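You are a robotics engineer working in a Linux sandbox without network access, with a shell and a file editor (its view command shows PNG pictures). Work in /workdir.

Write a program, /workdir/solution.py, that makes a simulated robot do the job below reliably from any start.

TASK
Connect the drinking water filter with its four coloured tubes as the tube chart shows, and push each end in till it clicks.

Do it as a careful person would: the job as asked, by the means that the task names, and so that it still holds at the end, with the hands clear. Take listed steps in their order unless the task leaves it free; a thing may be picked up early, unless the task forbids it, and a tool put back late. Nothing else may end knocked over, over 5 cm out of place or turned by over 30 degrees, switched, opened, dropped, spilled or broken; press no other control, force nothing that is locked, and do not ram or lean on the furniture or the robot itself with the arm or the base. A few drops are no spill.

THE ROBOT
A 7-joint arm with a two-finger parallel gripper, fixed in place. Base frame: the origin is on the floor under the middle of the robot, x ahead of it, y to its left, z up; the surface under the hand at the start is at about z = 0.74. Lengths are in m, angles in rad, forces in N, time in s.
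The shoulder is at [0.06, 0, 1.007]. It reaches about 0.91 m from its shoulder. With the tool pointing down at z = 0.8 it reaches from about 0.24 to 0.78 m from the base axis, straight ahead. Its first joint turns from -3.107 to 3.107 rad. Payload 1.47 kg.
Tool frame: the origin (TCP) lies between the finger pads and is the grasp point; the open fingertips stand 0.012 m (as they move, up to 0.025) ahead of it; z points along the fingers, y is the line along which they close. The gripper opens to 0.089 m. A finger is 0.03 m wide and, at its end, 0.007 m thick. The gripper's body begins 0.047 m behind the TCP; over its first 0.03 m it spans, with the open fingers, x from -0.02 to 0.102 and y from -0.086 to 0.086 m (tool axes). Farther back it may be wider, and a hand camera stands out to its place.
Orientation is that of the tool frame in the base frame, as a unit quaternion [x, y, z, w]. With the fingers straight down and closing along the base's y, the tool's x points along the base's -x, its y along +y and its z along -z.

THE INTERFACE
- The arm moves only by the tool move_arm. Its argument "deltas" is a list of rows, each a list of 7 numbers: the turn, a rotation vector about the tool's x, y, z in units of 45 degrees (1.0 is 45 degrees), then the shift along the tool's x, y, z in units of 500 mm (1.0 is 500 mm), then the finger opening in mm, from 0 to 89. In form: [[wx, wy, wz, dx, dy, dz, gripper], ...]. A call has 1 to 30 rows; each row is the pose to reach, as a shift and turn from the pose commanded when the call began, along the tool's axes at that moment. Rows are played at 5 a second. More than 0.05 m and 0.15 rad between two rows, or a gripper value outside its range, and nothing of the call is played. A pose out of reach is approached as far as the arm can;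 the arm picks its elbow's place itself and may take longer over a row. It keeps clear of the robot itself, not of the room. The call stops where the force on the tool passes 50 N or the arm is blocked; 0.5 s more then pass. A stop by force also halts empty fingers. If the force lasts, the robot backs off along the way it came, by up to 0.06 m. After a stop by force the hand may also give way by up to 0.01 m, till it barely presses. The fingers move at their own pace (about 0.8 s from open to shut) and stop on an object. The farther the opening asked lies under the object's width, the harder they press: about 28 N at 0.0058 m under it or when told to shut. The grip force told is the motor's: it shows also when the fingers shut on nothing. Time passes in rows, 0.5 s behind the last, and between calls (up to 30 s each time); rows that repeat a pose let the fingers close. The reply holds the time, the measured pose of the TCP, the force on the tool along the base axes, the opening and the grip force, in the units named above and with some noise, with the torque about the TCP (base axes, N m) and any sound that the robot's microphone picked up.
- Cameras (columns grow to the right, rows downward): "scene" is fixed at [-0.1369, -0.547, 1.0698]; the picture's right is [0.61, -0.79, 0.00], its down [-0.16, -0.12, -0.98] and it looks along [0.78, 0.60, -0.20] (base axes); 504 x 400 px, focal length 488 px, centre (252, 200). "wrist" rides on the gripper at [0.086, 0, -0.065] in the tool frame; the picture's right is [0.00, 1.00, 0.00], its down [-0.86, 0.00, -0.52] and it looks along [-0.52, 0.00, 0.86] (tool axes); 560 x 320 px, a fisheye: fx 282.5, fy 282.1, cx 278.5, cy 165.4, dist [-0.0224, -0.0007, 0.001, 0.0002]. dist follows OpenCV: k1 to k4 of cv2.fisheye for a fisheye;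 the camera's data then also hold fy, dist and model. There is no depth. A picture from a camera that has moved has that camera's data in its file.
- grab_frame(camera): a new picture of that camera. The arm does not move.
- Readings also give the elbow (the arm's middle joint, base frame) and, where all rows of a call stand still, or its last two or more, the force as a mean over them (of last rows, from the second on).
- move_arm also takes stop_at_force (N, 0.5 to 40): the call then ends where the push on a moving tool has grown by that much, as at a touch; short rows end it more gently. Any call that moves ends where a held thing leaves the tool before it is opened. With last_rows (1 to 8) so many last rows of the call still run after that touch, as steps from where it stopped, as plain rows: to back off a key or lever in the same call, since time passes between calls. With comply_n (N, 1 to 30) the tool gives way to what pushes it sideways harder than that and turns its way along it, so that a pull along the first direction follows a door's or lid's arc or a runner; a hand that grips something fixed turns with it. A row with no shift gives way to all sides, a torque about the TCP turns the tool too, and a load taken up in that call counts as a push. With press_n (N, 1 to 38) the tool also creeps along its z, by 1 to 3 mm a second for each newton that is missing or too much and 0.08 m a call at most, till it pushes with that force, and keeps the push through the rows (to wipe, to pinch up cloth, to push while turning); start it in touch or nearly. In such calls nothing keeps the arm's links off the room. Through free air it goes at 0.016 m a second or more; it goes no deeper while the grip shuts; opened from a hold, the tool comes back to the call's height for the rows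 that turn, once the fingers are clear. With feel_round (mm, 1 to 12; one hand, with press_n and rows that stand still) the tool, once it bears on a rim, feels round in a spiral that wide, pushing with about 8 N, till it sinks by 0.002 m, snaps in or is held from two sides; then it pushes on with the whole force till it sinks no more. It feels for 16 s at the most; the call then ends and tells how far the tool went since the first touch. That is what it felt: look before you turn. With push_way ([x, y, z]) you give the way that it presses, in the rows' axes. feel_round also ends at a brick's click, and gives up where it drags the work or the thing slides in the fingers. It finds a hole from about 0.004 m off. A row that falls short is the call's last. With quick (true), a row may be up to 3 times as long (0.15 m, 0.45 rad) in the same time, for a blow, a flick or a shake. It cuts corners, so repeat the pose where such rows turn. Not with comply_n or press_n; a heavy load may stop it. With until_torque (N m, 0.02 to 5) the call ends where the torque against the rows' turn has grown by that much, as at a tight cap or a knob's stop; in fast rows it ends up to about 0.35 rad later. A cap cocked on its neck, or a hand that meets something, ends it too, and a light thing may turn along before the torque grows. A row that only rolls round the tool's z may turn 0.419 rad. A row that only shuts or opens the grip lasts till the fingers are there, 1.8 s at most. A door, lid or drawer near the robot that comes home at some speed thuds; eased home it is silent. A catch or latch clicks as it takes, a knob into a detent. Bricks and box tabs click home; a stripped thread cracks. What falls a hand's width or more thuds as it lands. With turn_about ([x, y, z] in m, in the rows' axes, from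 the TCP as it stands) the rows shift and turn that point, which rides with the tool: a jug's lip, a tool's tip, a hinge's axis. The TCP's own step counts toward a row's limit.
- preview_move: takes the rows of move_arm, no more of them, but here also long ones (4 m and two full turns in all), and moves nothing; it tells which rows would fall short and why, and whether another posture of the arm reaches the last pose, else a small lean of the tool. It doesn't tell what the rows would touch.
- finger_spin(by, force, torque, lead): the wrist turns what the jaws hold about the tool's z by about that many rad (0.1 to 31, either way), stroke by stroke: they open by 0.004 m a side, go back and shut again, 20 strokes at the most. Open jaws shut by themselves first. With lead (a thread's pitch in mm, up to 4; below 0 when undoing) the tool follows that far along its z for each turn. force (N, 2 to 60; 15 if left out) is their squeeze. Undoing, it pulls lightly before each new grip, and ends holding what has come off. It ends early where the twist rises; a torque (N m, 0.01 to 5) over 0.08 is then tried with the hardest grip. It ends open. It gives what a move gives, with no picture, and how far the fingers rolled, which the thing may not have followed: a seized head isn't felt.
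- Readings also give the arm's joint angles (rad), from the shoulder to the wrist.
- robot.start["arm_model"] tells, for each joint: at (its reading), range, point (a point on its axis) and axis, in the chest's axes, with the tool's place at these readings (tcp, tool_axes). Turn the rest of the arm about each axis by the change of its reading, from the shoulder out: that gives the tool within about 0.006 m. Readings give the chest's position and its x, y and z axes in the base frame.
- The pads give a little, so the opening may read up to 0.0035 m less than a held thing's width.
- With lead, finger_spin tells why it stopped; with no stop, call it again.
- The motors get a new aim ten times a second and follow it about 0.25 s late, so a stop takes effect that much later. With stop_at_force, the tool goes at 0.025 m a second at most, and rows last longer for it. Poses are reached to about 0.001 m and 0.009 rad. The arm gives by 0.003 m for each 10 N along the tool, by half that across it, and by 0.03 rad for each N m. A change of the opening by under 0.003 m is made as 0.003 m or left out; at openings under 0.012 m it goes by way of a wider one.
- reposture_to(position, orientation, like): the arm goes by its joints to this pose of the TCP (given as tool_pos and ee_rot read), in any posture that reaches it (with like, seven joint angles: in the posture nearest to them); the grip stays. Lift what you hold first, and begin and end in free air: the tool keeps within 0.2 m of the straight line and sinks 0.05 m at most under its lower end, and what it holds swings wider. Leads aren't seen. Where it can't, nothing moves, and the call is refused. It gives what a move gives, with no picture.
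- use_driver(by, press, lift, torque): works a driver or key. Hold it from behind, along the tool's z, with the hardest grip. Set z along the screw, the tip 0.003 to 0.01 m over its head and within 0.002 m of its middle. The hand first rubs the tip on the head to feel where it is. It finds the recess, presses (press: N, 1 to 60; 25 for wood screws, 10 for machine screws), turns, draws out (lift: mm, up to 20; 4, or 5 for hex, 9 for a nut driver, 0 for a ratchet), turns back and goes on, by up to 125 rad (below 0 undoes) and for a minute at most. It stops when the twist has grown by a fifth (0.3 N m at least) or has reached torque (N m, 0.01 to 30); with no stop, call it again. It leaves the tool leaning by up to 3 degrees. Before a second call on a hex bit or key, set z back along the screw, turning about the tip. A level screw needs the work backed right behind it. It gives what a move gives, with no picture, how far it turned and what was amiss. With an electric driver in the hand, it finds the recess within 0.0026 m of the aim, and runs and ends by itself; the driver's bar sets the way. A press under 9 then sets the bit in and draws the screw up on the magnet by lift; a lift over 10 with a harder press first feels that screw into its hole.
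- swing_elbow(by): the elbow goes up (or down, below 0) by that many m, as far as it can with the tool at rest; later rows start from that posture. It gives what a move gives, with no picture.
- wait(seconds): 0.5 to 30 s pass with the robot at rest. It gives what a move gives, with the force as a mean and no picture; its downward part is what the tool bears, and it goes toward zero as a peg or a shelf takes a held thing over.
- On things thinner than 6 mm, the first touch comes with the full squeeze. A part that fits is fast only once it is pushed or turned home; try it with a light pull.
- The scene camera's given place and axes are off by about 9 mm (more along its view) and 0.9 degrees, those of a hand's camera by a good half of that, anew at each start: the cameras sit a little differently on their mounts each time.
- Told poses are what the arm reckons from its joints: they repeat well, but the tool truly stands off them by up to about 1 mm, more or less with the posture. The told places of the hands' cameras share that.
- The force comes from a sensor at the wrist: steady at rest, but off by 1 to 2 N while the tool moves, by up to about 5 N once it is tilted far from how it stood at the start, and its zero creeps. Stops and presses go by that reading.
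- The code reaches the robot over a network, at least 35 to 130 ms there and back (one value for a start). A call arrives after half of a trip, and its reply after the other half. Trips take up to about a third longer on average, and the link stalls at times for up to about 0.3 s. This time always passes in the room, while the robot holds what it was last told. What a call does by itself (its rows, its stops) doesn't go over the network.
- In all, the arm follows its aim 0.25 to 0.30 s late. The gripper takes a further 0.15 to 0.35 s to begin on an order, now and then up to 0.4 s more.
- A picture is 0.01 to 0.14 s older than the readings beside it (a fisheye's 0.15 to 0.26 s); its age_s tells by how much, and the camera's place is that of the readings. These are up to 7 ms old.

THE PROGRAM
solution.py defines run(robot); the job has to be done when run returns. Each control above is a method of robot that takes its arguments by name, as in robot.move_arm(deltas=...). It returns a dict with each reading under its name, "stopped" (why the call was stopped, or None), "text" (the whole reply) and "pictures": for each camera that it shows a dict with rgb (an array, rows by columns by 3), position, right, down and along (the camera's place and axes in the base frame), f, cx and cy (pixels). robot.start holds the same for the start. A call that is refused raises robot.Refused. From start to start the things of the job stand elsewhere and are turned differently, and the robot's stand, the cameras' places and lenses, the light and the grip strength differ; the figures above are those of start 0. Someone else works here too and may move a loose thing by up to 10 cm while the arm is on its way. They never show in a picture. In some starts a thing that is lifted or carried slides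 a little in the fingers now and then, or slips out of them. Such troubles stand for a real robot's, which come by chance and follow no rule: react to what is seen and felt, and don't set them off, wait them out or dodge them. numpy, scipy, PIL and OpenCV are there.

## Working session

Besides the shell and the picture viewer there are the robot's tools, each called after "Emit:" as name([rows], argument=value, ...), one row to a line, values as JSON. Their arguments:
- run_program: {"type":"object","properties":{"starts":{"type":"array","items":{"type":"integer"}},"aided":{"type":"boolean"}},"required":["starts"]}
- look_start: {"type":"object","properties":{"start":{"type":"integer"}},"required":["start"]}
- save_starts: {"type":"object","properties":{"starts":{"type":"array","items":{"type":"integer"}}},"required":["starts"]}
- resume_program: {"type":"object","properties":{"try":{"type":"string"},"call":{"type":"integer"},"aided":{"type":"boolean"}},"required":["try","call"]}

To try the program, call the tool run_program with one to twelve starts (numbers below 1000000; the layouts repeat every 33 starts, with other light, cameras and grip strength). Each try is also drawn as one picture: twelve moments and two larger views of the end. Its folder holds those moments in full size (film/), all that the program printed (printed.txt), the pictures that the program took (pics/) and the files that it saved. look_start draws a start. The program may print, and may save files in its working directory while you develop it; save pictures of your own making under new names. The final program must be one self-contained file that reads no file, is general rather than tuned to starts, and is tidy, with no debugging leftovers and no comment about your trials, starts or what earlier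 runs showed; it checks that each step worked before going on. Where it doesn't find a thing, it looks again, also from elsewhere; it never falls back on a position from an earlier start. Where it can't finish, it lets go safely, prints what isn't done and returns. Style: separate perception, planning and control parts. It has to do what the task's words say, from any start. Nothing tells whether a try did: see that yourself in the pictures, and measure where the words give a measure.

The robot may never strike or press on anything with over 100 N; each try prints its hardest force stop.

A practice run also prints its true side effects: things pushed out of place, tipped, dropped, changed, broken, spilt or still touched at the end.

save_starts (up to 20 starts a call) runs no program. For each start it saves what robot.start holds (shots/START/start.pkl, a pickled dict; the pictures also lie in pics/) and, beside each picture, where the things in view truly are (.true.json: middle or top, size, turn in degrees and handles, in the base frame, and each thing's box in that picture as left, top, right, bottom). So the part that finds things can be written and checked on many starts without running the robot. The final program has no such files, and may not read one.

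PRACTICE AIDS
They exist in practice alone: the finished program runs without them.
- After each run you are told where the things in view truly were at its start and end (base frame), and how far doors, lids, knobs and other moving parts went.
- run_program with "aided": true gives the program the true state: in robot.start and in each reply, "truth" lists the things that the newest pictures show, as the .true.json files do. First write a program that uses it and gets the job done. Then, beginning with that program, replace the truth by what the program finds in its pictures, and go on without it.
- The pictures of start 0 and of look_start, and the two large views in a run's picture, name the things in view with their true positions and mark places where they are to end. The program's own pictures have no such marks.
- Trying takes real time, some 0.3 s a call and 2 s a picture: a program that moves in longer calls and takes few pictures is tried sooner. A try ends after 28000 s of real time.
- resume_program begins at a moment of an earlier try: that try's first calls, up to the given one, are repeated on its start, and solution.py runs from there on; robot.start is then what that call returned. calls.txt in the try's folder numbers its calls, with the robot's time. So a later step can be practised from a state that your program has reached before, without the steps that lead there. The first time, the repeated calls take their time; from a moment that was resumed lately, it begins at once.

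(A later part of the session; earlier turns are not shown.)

```bash
cd /workdir && ls -la . src dev runs && wc -l src/* && cat src/a_head.py src/b_view.py src/c_filter.py
```

```text
.:
total 272
drwxr-xr-x  9 agent agent  4096 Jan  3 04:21 .
drwxr-xr-x 22 root  root   4096 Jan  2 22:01 ..
-rw-r--r--  1 agent agent   112 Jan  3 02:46 build.sh
drwxr-xr-x  2 agent agent  4096 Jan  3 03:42 dev
-rw-r--r--  1 agent agent  1521 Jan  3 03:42 kin.py
-rw-r--r--  1 agent agent  1026 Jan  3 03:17 lg.py
-rw-r--r--  1 agent agent 53578 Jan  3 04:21 lib.py
-rw-r--r--  1 agent agent  1280 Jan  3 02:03 mklib.sh
-rw-r--r--  1 agent agent  6976 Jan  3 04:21 mock.py
-rw-r--r--  1 agent agent   534 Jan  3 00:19 mont.py
-rw-r--r--  1 agent agent   343 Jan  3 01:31 ov.py
drwxr-xr-x  2 agent agent  4096 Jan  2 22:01 pics
-rw-r--r--  1 agent agent   612 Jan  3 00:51 pk.py
-rw-r--r--  1 agent agent  1178 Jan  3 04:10 rod.py
drwxr-xr-x 12 agent agent  4096 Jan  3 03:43 runs
drwxr-xr-x 38 agent agent  4096 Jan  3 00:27 shots
-rw-r--r--  1 agent agent 71122 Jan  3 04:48 solution.py
drwxr-xr-x  2 agent agent  4096 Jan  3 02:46 src
drwxr-xr-x  3 agent agent  4096 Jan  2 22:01 start0
-rw-r--r--  1 agent agent   717 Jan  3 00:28 summ.py
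-rw-r--r--  1 agent agent   615 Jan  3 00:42 t1.py
-rw-r--r--  1 agent agent  1303 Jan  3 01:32 t10.py
-rw-r--r--  1 agent agent   193 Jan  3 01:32 t11.py
-rw-r--r--  1 agent agent   797 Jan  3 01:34 t12.py
-rw-r--r--  1 agent agent  1109 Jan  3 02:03 t13.py
-rw-r--r--  1 agent agent   784 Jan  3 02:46 t14.py
-rw-r--r--  1 agent agent   872 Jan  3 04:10 t15.py
-rw-r--r--  1 agent agent   370 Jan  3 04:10 t16.py
-rw-r--r--  1 agent agent  2192 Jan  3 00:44 t2.py
-rw-r--r--  1 agent agent  1079 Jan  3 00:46 t3.py
-rw-r--r--  1 agent agent  1222 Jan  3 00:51 t4.py
-rw-r--r--  1 agent agent  1284 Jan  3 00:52 t5.py
-rw-r--r--  1 agent agent  2485 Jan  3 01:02 t6.py
-rw-r--r--  1 agent agent  1044 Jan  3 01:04 t7.py
-rw-r--r--  1 agent agent   644 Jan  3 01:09 t8.py
-rw-r--r--  1 agent agent  2022 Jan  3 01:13 t9.py
drwxr-xr-x  2 agent agent  4096 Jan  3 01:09 viz

dev:
total 52
drwxr-xr-x 2 agent agent 4096 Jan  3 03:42 .
drwxr-xr-x 9 agent agent 4096 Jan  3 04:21 ..
-rw-r--r-- 1 agent agent 3867 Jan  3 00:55 arm2.py
-rw-r--r-- 1 agent agent 1844 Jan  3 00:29 base.py
-rw-r--r-- 1 agent agent 1798 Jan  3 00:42 cam.py
-rw-r--r-- 1 agent agent 1978 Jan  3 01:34 common.py
-rw-r--r-- 1 agent agent 2178 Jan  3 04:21 dbg.py
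-rw-r--r-- 1 agent agent 1153 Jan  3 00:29 e1.py
-rw-r--r-- 1 agent agent 1480 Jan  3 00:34 e2.py
-rw-r--r-- 1 agent agent 1262 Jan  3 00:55 e3.py
-rw-r--r-- 1 agent agent 2194 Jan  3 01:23 e4.py
-rw-r--r-- 1 agent agent 1439 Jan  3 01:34 e5.py
-rw-r--r-- 1 agent agent 2259 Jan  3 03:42 e6.py

runs:
total 48
drwxr-xr-x 12 agent agent 4096 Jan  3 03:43 .
drwxr-xr-x  9 agent agent 4096 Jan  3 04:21 ..
drwxr-xr-x  4 agent agent 4096 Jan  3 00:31 004_start4
drwxr-xr-x  4 agent agent 4096 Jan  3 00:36 005_start0
drwxr-xr-x  4 agent agent 4096 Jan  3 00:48 006_start4
drwxr-xr-x  4 agent agent 4096 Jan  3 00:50 007_start4
drwxr-xr-x  4 agent agent 4096 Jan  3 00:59 008_start4
drwxr-xr-x  4 agent agent 4096 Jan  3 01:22 009_start4
drwxr-xr-x  4 agent agent 4096 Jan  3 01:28 010_start4
drwxr-xr-x  4 agent agent 4096 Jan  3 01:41 011_start4
drwxr-xr-x  4 agent agent 4096 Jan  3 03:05 012_start4
drwxr-xr-x  4 agent agent 4096 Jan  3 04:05 013_start4

src:
total 96
drwxr-xr-x 2 agent agent  4096 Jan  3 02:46 .
drwxr-xr-x 9 agent agent  4096 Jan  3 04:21 ..
-rw-r--r-- 1 agent agent  3742 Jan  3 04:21 a_head.py
-rw-r--r-- 1 agent agent  4131 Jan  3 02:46 b_view.py
-rw-r--r-- 1 agent agent  6863 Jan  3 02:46 c_filter.py
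-rw-r--r-- 1 agent agent  1209 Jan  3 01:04 d_colour.py
-rw-r--r-- 1 agent agent  9527 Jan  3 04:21 e_ends.py
-rw-r--r-- 1 agent agent  5784 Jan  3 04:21 g_geom.py
-rw-r--r-- 1 agent agent  5822 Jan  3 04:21 h_room.py
-rw-r--r-- 1 agent agent 13204 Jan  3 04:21 i_plan.py
-rw-r--r-- 1 agent agent  3137 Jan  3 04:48 k_arm.py
-rw-r--r-- 1 agent agent 15525 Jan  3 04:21 l_job.py
   89 src/a_head.py
   88 src/b_view.py
  131 src/c_filter.py
   24 src/d_colour.py
  193 src/e_ends.py
  124 src/g_geom.py
  112 src/h_room.py
  234 src/i_plan.py
   65 src/k_arm.py
  311 src/l_job.py
 1371 total
import itertools
from collections import namedtuple

import cv2
import numpy as np
from scipy.optimize import least_squares
from scipy.spatial import cKDTree
from scipy.spatial.transform import Rotation

UP = np.array([0.0, 0.0, 1.0])
TABLE_Z = 0.74

# The tube chart. When one end is held stem down, the other hangs `aside` of it and `drop` lower;
# `sway` tells how far the bend between them may lean over.
Tube = namedtuple("Tube", "colour ports length aside drop sway")
TUBES = (Tube("yellow", ("SEDIMENT OUT", "CARBON IN"), 0.38, 0.068, 0.137, 0.25),
         Tube("green", ("CARBON OUT", "POLISH IN"), 0.38, 0.068, 0.137, 0.25),
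         Tube("red", ("SUPPLY", "SEDIMENT IN"), 0.28, 0.034, 0.021, 0.1),
         Tube("blue", ("POLISH OUT", "TAP"), 0.28, 0.034, 0.021, 0.1))

PORTS = {
    "SUPPLY": (-0.072, 0.185), "POLISH IN": (-0.072, 0.125), "CARBON IN": (0.0, 0.125),
    "SEDIMENT IN": (0.072, 0.125), "POLISH OUT": (-0.072, -0.125), "CARBON OUT": (0.0, -0.125),
    "SEDIMENT OUT": (0.072, -0.125), "TAP": (0.072, -0.185),
}
PORT_HEIGHT, BOARD_HEIGHT = 0.0763, 0.012
SLEEVE_LENGTH, SLEEVE_RADIUS, STEM_LENGTH = 0.025, 0.008, 0.016
# Front, back (along the axis, from the sleeve's front), radius, and whether it is coloured.
END_PARTS = ((STEM_LENGTH, 0.0, 0.0033, 0), (0.0, -SLEEVE_LENGTH, SLEEVE_RADIUS, 1),
             (-SLEEVE_LENGTH, -0.0285, 0.0055, 0), (-0.0285, -0.0325, 0.0043, 0), (-0.0325, -0.1, 0.0032, 1))
LYING_HEIGHT = 0.0074
MIN_MATCH = 0.55
OPENING, APPROACH = 0.031, 0.04
PADS, FINGERS = 18, 28
CARRY_Z, STATION_Z, HOVER_PITCH = 1.05, 1.09, -0.38
# Views for calibrating the hand camera: place along the filter, distance, azimuth and tilt in degrees.
SURVEY = ((0.14, 0.2, 140, 35), (0.14, 0.17, 60, 5), (0.0, 0.21, 0, 5), (-0.14, 0.17, -60, 5), (-0.14, 0.2, -140, 35))
SCAN = ((0.52, 0.38), (0.35, 0.25), (0.55, 0.12), (0.32, 0.0), (0.55, -0.12), (0.35, -0.25), (0.52, -0.38))
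STRETCH = (0.25, 0.632)
MAX_TWIST = np.radians(165)
SHOULDER = np.array([0.06, 0.0, 1.007])
CAMERA_AT = np.array([0.086, 0.0, -0.065])
CAMERA_PITCH = np.radians(31.2)


def unit(v):
    v = np.asarray(v, float)
    return v / (np.linalg.norm(v, axis=-1, keepdims=True) + 1e-12)


def wrap(angle):
    return (angle + np.pi) % (2 * np.pi) - np.pi


def heading(azimuth):
    return np.array([np.cos(azimuth), np.sin(azimuth), 0.0])


def azimuth_of(vector):
    return np.arctan2(vector[1], vector[0])


def turn(vector):
    return Rotation.from_rotvec(vector).as_matrix()


def hand_frame(azimuth, pitch=0.0, roll=0.0):
    """Tool axes with the camera towards `azimuth`; a positive pitch raises the camera."""
    return Rotation.from_euler("ZYX", [azimuth, -pitch, np.pi + roll]).as_matrix()


def hand_angles(frame):
    azimuth, pitch, roll = Rotation.from_matrix(frame).as_euler("ZYX")
    return np.array([azimuth, -pitch, wrap(roll - np.pi)])



def hand_balls(opening):
    """The hand as balls (x, y, z, radius) in the tool frame; the pads come first, then the links."""
    pads = [(x, side * (opening / 2 + 0.0035), z, 0.0035)
            for side in (-1, 1) for x in (-0.0115, 0.0, 0.0115) for z in (0.0215, 0.012, 0.002)]
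    links = [(x, side * (opening / 2 + y), z, radius) for side in (-1, 1) for x, y, z, radius in (
        (-0.008, 0.007, -0.009, 0.008), (0.008, 0.007, -0.009, 0.008), (0.0, 0.011, -0.025, 0.016),
        (0.0, 0.02, -0.042, 0.016), (0.0, 0.036, -0.058, 0.017))]
    body = [(0.0, y, z, radius) for y in (-0.018, 0.018) for z, radius in ((-0.08, 0.032), (-0.115, 0.039))]
    wrist = [(0.0, 0.0, z, 0.05) for z in (-0.16, -0.205, -0.25)]
    camera = [(0.095, 0.0, -0.08, 0.024), (0.072, 0.0, -0.1, 0.013), (0.052, 0.0, -0.117, 0.013)]
    return np.array(pads + links + body + wrist + camera)

class View:
    """One picture with its camera's pose, corrected for the error of the camera's mount."""

    def __init__(self, picture, mount=np.zeros(6), cast=np.ones(3)):
        self.rgb, self.cast = picture["rgb"], cast
        self.clear = np.ones(self.rgb.shape[:2], np.uint8)
        self.shares, self.thicknesses = {}, {}
        left, _, right = np.linalg.svd(np.column_stack([picture[k] for k in ("right", "down", "along")]))
        self.told_axes, self.told_place = left @ right, np.array(picture["position"], float)
        self.focal = np.array([picture["f"], picture.get("fy", picture["f"])])
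        self.centre = np.array([picture["cx"], picture["cy"]])
        self.dist = picture.get("dist")
        self.remount(mount)

    def remount(self, mount):
        self.place = self.told_place + self.told_axes @ mount[:3]
        self.axes = self.told_axes @ turn(mount[3:])

    def _stretch(self, angle):
        a2, k = angle * angle, self.dist
        return 1 + a2 * (k[0] + a2 * (k[1] + a2 * (k[2] + a2 * k[3])))

    def project(self, points):
        q = (np.asarray(points) - self.place) @ self.axes
        if self.dist is None:
            return q[..., :2] / np.maximum(q[..., 2:], 1e-3) * self.focal + self.centre
        radius = np.hypot(q[..., 0], q[..., 1]) + 1e-12
        angle = np.arctan2(radius, q[..., 2])
        return q[..., :2] * (angle * self._stretch(angle) / radius)[..., None] * self.focal + self.centre

    def pixels(self, points):
        return np.rint(self.project(points)).astype(int)

    def ray(self, pixels):
        m = (np.asarray(pixels, float) - self.centre) / self.focal
        if self.dist is None:
            return unit(np.concatenate([m, np.ones_like(m[..., :1])], -1)) @ self.axes.T
        radius = np.linalg.norm(m, axis=-1) + 1e-12
        angle = radius
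        for _ in range(6):
            angle = radius / self._stretch(angle)
        local = np.concatenate([m * (np.sin(angle) / radius)[..., None], np.cos(angle)[..., None]], -1)
        return local @ self.axes.T

    def on_level(self, pixels, z):
        ray = self.ray(pixels)
        return self.place + ray * ((z - self.place[2]) / np.minimum(ray[..., 2], -1e-3))[..., None]

    def sample(self, points, image=None):
        """The picture's values where a 2-d array of points is seen."""
        uv = self.project(points).astype(np.float32)
        return cv2.remap(self.rgb if image is None else image, uv[..., 0], uv[..., 1], cv2.INTER_LINEAR)

    def plan(self, xs, ys, z, image=None):
        """The picture as a map of the level z."""
        x, y = np.meshgrid(xs, ys, indexing="ij")
        return self.sample(np.stack([x, y, np.full_like(x, z)], -1), image)

    def hide(self, centres, radii):
        """Mark what balls in front of the camera cover."""
        for uv, centre, radius in zip(self.project(centres), centres, radii):
            size = 1.2 * self.focal[0] * radius / np.linalg.norm(centre - self.place)
            cv2.circle(self.clear, (int(uv[0]), int(uv[1])), int(size) + 2, 0, -1)

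    def shows(self, pixels):
        inside = np.all((pixels >= 0) & (pixels < self.clear.shape[::-1]), axis=1)
        inside[inside] = self.clear[pixels[inside, 1], pixels[inside, 0]] > 0
        return inside

    def values(self, image, points):
        """An image's values where points are seen; nan where they are hidden."""
        uv = self.pixels(points)
        shown = self.shows(uv)
        uv[~shown] = 0
        return np.where(shown, image[uv[:, 1], uv[:, 0]], np.nan)

    def share(self, colour):
        if colour not in self.shares:
            self.shares[colour] = colour_share(cv2.GaussianBlur(self.rgb.astype(np.float32), (0, 0), 0.7) / self.cast, colour)
        return self.shares[colour]

    def thickness(self, colour):
        """Each pixel's distance from the edge of a colour."""
        if colour not in self.thicknesses:
            mask = cv2.medianBlur((self.share(colour) > 0.5).astype(np.uint8), 3)
            self.thicknesses[colour] = cv2.distanceTransform(mask, cv2.DIST_L2, cv2.DIST_MASK_PRECISE)
        return self.thicknesses[colour]

class Filter:
    """Where the filter stands: middle of the port tops, and turn about the vertical."""

    def __init__(self, pose):
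        self.pose = np.array(pose, float)
        self.axes = turn(UP * self.pose[3])
        self.table_z = self.pose[2] - PORT_HEIGHT

    def port(self, name):
        return self.pose[:3] + self.axes[:, :2] @ PORTS[name]

    def to_local(self, points):
        """Points in the filter's axes, with z counted from the table."""
        return (points - [self.pose[0], self.pose[1], self.table_z]) @ self.axes

    def to_base(self, points):
        return np.asarray(points) @ self.axes.T + [self.pose[0], self.pose[1], self.table_z]


def ring_response(grey, step):
    """How well each place of a map matches a port's bullseye; its glinting middle is left out."""
    half = int(0.0098 / step)
    radius = np.hypot(*np.mgrid[-half:half + 1, -half:half + 1]) * step
    pattern = np.where((radius < 0.0038) | ((radius > 0.0058) & (radius < 0.0082)), 0.3, 1.0)
    pattern = cv2.GaussianBlur(pattern.astype(np.float32), (0, 0), 0.0005 / step)
    mask = ((radius > 0.004) & (radius < 0.0094)).astype(np.float32)
    pattern = (pattern - pattern[mask > 0].mean()) * mask
    mean = cv2.filter2D(grey, -1, mask / mask.sum())
    spread = cv2.filter2D(grey * grey, -1, mask / mask.sum()) - mean * mean
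    return cv2.filter2D(grey, -1, pattern) / np.sqrt((np.maximum(spread, 0) + 9) * mask.sum() * (pattern ** 2).sum())


def find_ring(view, near, reach):
    """Pixel of the bullseye within `reach` of a point, or None."""
    if unit(view.place - near)[2] < 0.5:
        return None
    step, rim = 0.0004, 25
    grid = np.arange(-int(reach / step) - rim, int(reach / step) + rim + 1) * step
    grey = view.plan(near[0] + grid, near[1] + grid, near[2]).astype(np.float32).mean(-1)
    score = ring_response(grey, step)
    inner = score[rim:-rim, rim:-rim]
    i, j = np.array(np.unravel_index(inner.argmax(), inner.shape)) + rim
    if score[i, j] < 0.68 or score[i, j] < score[i - 1:i + 2, j - 1:j + 2].max():
        return None
    shift = [0.5 * (a - c) / (a - 2 * b + c - 1e-9) for a, b, c in (score[i - 1:i + 2, j], score[i, j - 1:j + 2])]
    return view.project(near + [grid[i] + shift[0] * step, grid[j] + shift[1] * step, 0.0])


def cartridge_pattern(yaw, step):
    """Brightness and tealness of the three cartridges seen from above, each with a mean of zero."""
    half = int(0.15 / step)
    grid = np.moveaxis(np.mgrid[-half:half + 1, -half:half + 1], 0, -1) * step @ turn(UP * yaw)[:2, :2]
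    across, along = grid[..., 0], np.abs(grid[..., 1])
    inside = (np.abs(across) < 0.095) & (along < 0.112)
    bright, teal = np.full(across.shape, 0.3), np.zeros(across.shape)
    for row, label_bright, label_teal in ((-0.072, 0.55, 1.0), (0.0, 0.35, 0.0), (0.072, 0.45, -0.4)):
        body = (np.abs(across - row) < 0.025) & (along < 0.103)
        bright[body & ((along < 0.074) | (along > 0.088))] = 0.9
        label = body & (along < 0.066) & (across - row < 0.015)
        bright[label], teal[label] = label_bright, label_teal
    layers = [(cv2.GaussianBlur(p, (0, 0), 1.0) - p[inside].mean()) * inside for p in (bright, teal)]
    return [(p / np.linalg.norm(p)).astype(np.float32) for p in layers], (inside / inside.sum()).astype(np.float32)


def search_filter(view, table_z=TABLE_Z):
    """The filter's rough place from the pattern of its cartridges, or None."""
    step = 0.003
    xs, ys = np.arange(0.15, 1.0, step), np.arange(-0.55, 0.6, step)
    picture = view.plan(xs, ys, table_z + 0.062, cv2.GaussianBlur(view.rgb, (0, 0), 1.2)).astype(np.float32)
    layers = (picture.mean(-1) / 255, (picture[..., 1] - picture[..., 0]) / (picture[..., :2].sum(-1) + 30))
    best_score, best_pose = 0.0, None
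    for yaw in np.radians(np.arange(-60, 61, 3)):
        patterns, window = cartridge_pattern(yaw, step)
        score = 1.0
        for layer, pattern in zip(layers, patterns):
            spread = cv2.filter2D(layer * layer, -1, window) - cv2.filter2D(layer, -1, window) ** 2
            scale = np.sqrt((np.maximum(spread, 0) + 0.03 ** 2) * np.count_nonzero(window))
            score = score * np.maximum(cv2.filter2D(layer, -1, pattern) / scale, 0)
        i, j = np.unravel_index(score.argmax(), score.shape)
        if score[i, j] > best_score:
            best_score, best_pose = score[i, j], [xs[i], ys[j], table_z + PORT_HEIGHT, yaw]
    print("search", round(float(best_score), 2), np.round(best_pose, 3))  #DBG
    return Filter(best_pose) if best_score > 0.2 else None


def sight_rings(views, unit_pose, reach):
    """(view, port, pixel) for each bullseye seen near where the filter's pose puts it."""
    sightings = [(view, name, find_ring(view, unit_pose.port(name), reach)) for view in views for name in PORTS]
    return [s for s in sightings if s[2] is not None]


def calibrate(views, rough):
    """Fit the hand camera's mount and the filter's pose to the bullseyes in several views."""
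    x = np.concatenate([np.zeros(6), rough.pose])
    prior = np.array([0.005] * 3 + [0.009] * 3)
    for reach in (0.02, 0.006, 0.003):
        sightings = sight_rings(views, Filter(x[6:]), reach)
        if len(sightings) < 12:
            return None

        def misfit(x):
            for view in views:
                view.remount(x[:6])
            pose = Filter(x[6:])
            pixels = [view.project(pose.port(name)) - pixel for view, name, pixel in sightings]
            return np.concatenate(pixels + [0.3 * x[:6] / prior, [0.3 * (pose.table_z - TABLE_Z) / 0.002]])

        x = least_squares(misfit, x, loss="cauchy", f_scale=1.0 if reach < 0.01 else 3.0, x_scale=0.001).x
        errors = np.linalg.norm(misfit(x)[:-7].reshape(-1, 2), axis=1)
    print("cal", len(errors), np.round(np.sqrt(np.mean(errors**2)), 2), np.round(errors.max(), 2), np.round(x[:6] * 1000, 1), np.round(x[6:], 4))  #DBG
    return (x[:6], Filter(x[6:])) if np.sum(errors < 1.0) >= 12 else None



def refit_filter(views, guess, reaches):
    """The filter's pose from the bullseyes seen near a guess, with how many of them agree."""
    pose, agreeing = guess, 0
    for reach in reaches:
        sightings = sight_rings(views, pose, reach)
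        if not sightings:
            return guess, 0
        seen = np.array([view.on_level(pixel, guess.pose[2]) for view, _, pixel in sightings])

        def misfit(x):
            trial = Filter(guess.pose + [x[0], x[1], 0.0, x[2] / 0.15])
            return np.append((seen - [trial.port(name) for _, name, _ in sightings])[:, :2], x * [0.01, 0.01, 0.1])

        x = least_squares(misfit, np.zeros(3), loss="cauchy", f_scale=reach / 4, x_scale=0.001).x
        pose = Filter(guess.pose + [x[0], x[1], 0.0, x[2] / 0.15])
        agreeing = int(np.sum(np.linalg.norm(misfit(x)[:-3].reshape(-1, 2), axis=1) < 0.002))
    return pose, agreeing
```

```bash
cd /workdir && cat src/d_colour.py src/e_ends.py
```

```text
def white_balance(view, filter_):
    """The camera's colour cast, read off the white caps of the cartridges."""
    caps = [[(row + dx, side * y, 0.062) for y in np.linspace(0.06, 0.105, 16) for dx in (-0.01, 0.0, 0.01)]
            for row in (-0.072, 0.0, 0.072) for side in (1, -1)]
    pixels = view.sample(filter_.to_base(caps)).reshape(-1, 3).astype(float) + 1
    pixels = pixels[pixels.max(1) < 252]
    white = pixels[pixels.sum(1) >= np.percentile(pixels.sum(1), 65)]
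    return np.median(white / white[:, 1:2], axis=0)


def colour_share(rgb, colour):
    """From 0 to 1: how surely white-balanced pixels have a tube's colour."""
    logs = np.log(rgb + 5.0)
    red, blue = logs[..., 0] - logs[..., 1], logs[..., 2] - logs[..., 1]
    if colour == "red":
        margin = np.minimum(red - 0.55, red + blue - 0.15) / 0.4
    elif colour == "yellow":
        margin = np.minimum((-blue - 0.42 - 0.7 * np.maximum(red, 0.15)) / 0.3, (red + 0.12) / 0.15)
    elif colour == "green":
        margin = np.minimum((-red - 0.13) / 0.25, (0.3 * red - blue - 0.03) / 0.1)
    else:
        margin = np.minimum(blue - 0.22, blue - red - 0.3) / 0.25
    return np.clip(0.5 + margin, 0, 1).astype(np.float32)


class End:
    """A tube end: the front of its sleeve, and the way its stem points."""

    def __init__(self, shoulder, axis, match=0.0):
        self.shoulder, self.axis, self.match = np.array(shoulder, float), unit(axis), match
        self.middle = self.shoulder - self.axis * SLEEVE_LENGTH / 2


def draw_end(end, place, rays, blur, spread=0.0):
    """For rays from a place: how much they show an end's colour, and whether they pass near its outline."""
    offset = place - end.shoulder
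    cos = rays @ end.axis
    sin = np.sqrt(np.maximum(1 - cos * cos, 1e-4))
    aside = np.abs(rays @ np.cross(end.axis, offset)) / sin
    along = (offset @ end.axis - (rays @ offset) * cos) / (sin * sin)

    def inside(front, back, radius):
        bulge = np.sqrt(np.maximum(radius ** 2 - aside ** 2, 0)) * np.abs(cos)
        return np.minimum(radius - aside, np.minimum(front - along, along - back) * sin + bulge)

    colour = np.zeros(len(rays))
    for front, back, radius, coloured in END_PARTS[::-1 if (end.middle - place) @ end.axis < 0 else 1]:
        edge = spread if coloured else -spread
        colour += (coloured - colour) * np.clip(0.5 + (inside(front, back, radius) + edge) / blur, 0, 1)
    return colour, inside(0.006, -0.045, SLEEVE_RADIUS + 0.004) > 0


def patch_of(view, end, colour):
    """Rays and colour of the unhidden pixels round an end, and their spacing there."""
    pixel = np.linalg.norm(end.middle - view.place) / view.focal[0]
    stride, reach = max(1, int(0.0009 / pixel)), int(0.04 / pixel)
    uv = np.mgrid[-reach:reach + 1:stride, -reach:reach + 1:stride].reshape(2, -1).T + view.project(end.middle).astype(int)
    uv = uv[view.shows(uv)]
    rays = view.ray(uv)
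    near = draw_end(end, view.place, rays, pixel)[1]
    return view.place, rays[near], view.share(colour)[uv[near, 1], uv[near, 0]], 2.2 * pixel


def overlap(end, patch):
    """From 0 to 1: how well an end explains the colour round it."""
    place, rays, seen, blur = patch
    drawn = draw_end(end, place, rays, blur)[0]
    return np.minimum(drawn, seen).sum() / (np.maximum(drawn, seen).sum() + 5)


def fit_end(views, guess, colour, level=None):
    """The end that best explains the views; with a level, one that lies flat with its axis at that height."""
    end = guess
    for widen in (3.0, 1.5, 1.0):
        patches = [patch_of(view, end, colour) for view in views]
        across = np.linalg.svd(end.axis[None])[2][1:]
        start = end

        def moved(x):
            axis = unit(start.axis + x[3:5] @ across / 0.02)
            return End(start.middle + x[:3] + axis * SLEEVE_LENGTH / 2, axis)

        def misfit(x):
            trial = moved(x)
            terms = [draw_end(trial, place, rays, blur * widen, x[5])[0] - seen for place, rays, seen, blur in patches]
            flat = [] if level is None else [(trial.middle[2] - level) / 0.0001, trial.axis[2] / 0.005]
            return np.concatenate(terms + [flat, x / 0.01, [x[5] / 0.001]])

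        end = moved(least_squares(misfit, np.zeros(6), jac=lambda x: slopes(misfit, x), x_scale=0.001,
                                  max_nfev=12, ftol=1e-3).x)
    end.match = float(np.mean([overlap(end, patch_of(view, end, colour)) for view in views]))
    return end


def lies_flat(end, level):
    return abs(end.axis[2]) < 0.1 and abs(end.middle[2] - level) < 0.003


def slopes(function, x, step=5e-5):
    here = function(x)
    return np.column_stack([(function(x + shift) - here) / step for shift in np.eye(len(x)) * step])


def sleeve_likeness(view, colour, points):
    """From 0 to 1: whether the colour is as thick as a sleeve where the points are seen; nan where hidden."""
    radius = view.values(view.thickness(colour), points) * np.linalg.norm(points - view.place, axis=1) / view.focal[0]
    return np.clip(np.minimum(radius - 0.004, 0.017 - radius) / 0.004, 0, 1)


def thick_spots(view, colour):
    """Pixels where a colour is locally at its thickest."""
    thickness = view.thickness(colour)
    peaks = (thickness >= 2.5) & (thickness >= cv2.dilate(thickness, np.ones((5, 5))))
    return np.argwhere(peaks)[:, ::-1]


def best_apart(points, scores, gap, count):
    """The best of some points that lie a gap apart."""
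    chosen = []
    while len(chosen) < count and len(points):
        chosen.append(points[scores.argmax()])
        far = np.linalg.norm(points - chosen[-1], axis=1) > gap
        points, scores = points[far], scores[far]
    return chosen


def likely_axes(views, colour, spot, axes):
    """The ways a stem may point from a spot: colour runs on behind it as a tube, and stops ahead."""
    offsets = np.array([-0.042, -0.036, -0.03, -0.025, -0.008, 0.008, 0.021, 0.027])
    weights = np.array([0.5, 1.0, 1.0, 1.0, 1.0, 1.0, -0.7, -0.7])
    points = spot + axes[:, None] * offsets[:, None]
    score = sum(view.sample(points, cv2.GaussianBlur(view.share(colour), (0, 0), 2.0)) @ weights for view in views)
    return best_apart(axes, score, 0.4, 3)


def find_ends(views, colour, allowed):
    """The ends of a colour that two or more views show, the best first."""
    depths = np.geomspace(0.06, 0.6, 180)
    points = np.concatenate([(view.place + view.ray(thick_spots(view, colour))[:, None] * depths[:, None]).reshape(-1, 3)
                             for view in views])
    axes = unit([v for v in itertools.product(range(-8, 9), repeat=3) if np.abs(v).max() == 8])
    ends = []
    for spot in sleeve_spots(views, colour, points[allowed(points)], 0.7, 0.016):
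        seeing = [view for view in views if view.shows(view.pixels(spot[None]))[0]]
        ends += [fit_end(seeing, End(spot + axis * SLEEVE_LENGTH / 2, axis), colour)
                 for axis in likely_axes(seeing, colour, spot, axes)]
    distinct = []
    for end in sorted(ends, key=lambda end: -end.match):
        if end.match > MIN_MATCH and all(np.linalg.norm(end.middle - e.middle) > 0.015 for e in distinct):
            distinct.append(end)
    return distinct


def sleeve_spots(views, colour, points, least, gap):
    """Those of some points where the views agree best on a sleeve."""
    score = np.nansum([sleeve_likeness(view, colour, points) - 0.35 for view in views], axis=0)
    return best_apart(points[score > least], score[score > least], gap, 5)


def likely_places(views, colour, room, allowed):
    """Places worth a closer look: where an end may rest on the table or the filter."""
    points = []
    for view in views:
        rays, depths = view.ray(thick_spots(view, colour)), 0.08
        for _ in range(12):
            depths = np.minimum(depths + room.solid(view.place + rays * np.reshape(depths, (-1, 1))) - LYING_HEIGHT, 2.0)
        points.append(view.place + rays * depths[:, None])
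    points = np.concatenate(points)
    points = points[allowed(points) & (points[:, 2] < room.filter.pose[2] + 0.02)]
    spots = np.array(sleeve_spots(views, colour, points, 0.15, 0.016)).reshape(-1, 3)
    places = []
    while len(spots):
        pair = np.flatnonzero(np.linalg.norm(spots - spots[0], axis=1) < 0.08)
        places.append(spots[pair[:2]].mean(0))
        spots = np.delete(spots, pair, axis=0)
    return places


def lying_tube(views, colour, level, allowed):
    """Points on a level that have a colour in at least two views."""
    points = np.concatenate([view.on_level(np.argwhere(view.thickness(colour) > 0)[::3, ::-1], level) for view in views])
    points = np.unique(np.round(points[allowed(points)] / 0.003), axis=0) * 0.003
    votes = sum(np.nan_to_num(view.values(view.share(colour), points)) > 0.5 for view in views)
    return points[votes >= 2]


def colour_near(view, colour, spot, radius):
    """The area of a colour that a view shows round a spot."""
    rays = view.ray(np.argwhere(view.thickness(colour) > 0)[:, ::-1])
    distance = np.linalg.norm(spot - view.place)
    return np.sum(np.linalg.norm(rays * distance + view.place - spot, axis=1) < radius) * (distance / view.focal[0]) ** 2


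def plug_height(view, colour, top):
    """How far a sleeve stands over a port's top, or None where none is seen."""
    heights = np.arange(-0.003, STEM_LENGTH, 0.0005)
    patch = patch_of(view, End(top + UP * 0.003, -UP), colour)
    matches = [overlap(End(top + UP * height, -UP), patch) for height in heights]
    print("  plug", colour, round(max(matches), 2), round(heights[np.argmax(matches)] * 1000, 1))  #DBG
    return heights[np.argmax(matches)] if max(matches) > 0.45 else None


def fit_held(view, colour, end, across):
    """Where a held end sits, which may have slid between the pads: along its axis and `across` it."""
    strip = end.shoulder + np.arange(0.016, -0.052, -0.0003)[:, None] * end.axis
    points = strip[:, None] + np.linspace(-0.0012, 0.0012, 3)[:, None] * np.cross(end.axis, across)
    seen, rays = view.sample(points, view.share(colour)).max(1), unit(strip - view.place)

    def misfit(x):
        trial = End(end.shoulder + x[0] * end.axis + x[1] * across, end.axis)
        return np.append(draw_end(trial, view.place, rays, 0.0012, x[2])[0] - seen, [x[1] / 0.02, x[2] / 0.0005])

    start = min(([along, aside, 0.0] for along in np.arange(-0.014, 0.015, 0.001) for aside in (-0.008, 0.0, 0.008)),
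                key=lambda x: np.sum(misfit(x) ** 2))
    x = least_squares(misfit, start, jac=lambda x: slopes(misfit, x), x_scale=0.001).x
    print("  held", (x * 1000).round(1), round(np.mean(misfit(x) ** 2), 3))  #DBG
    return End(end.shoulder + x[0] * end.axis + x[1] * across, end.axis, 1 - np.mean(misfit(x) ** 2))
```

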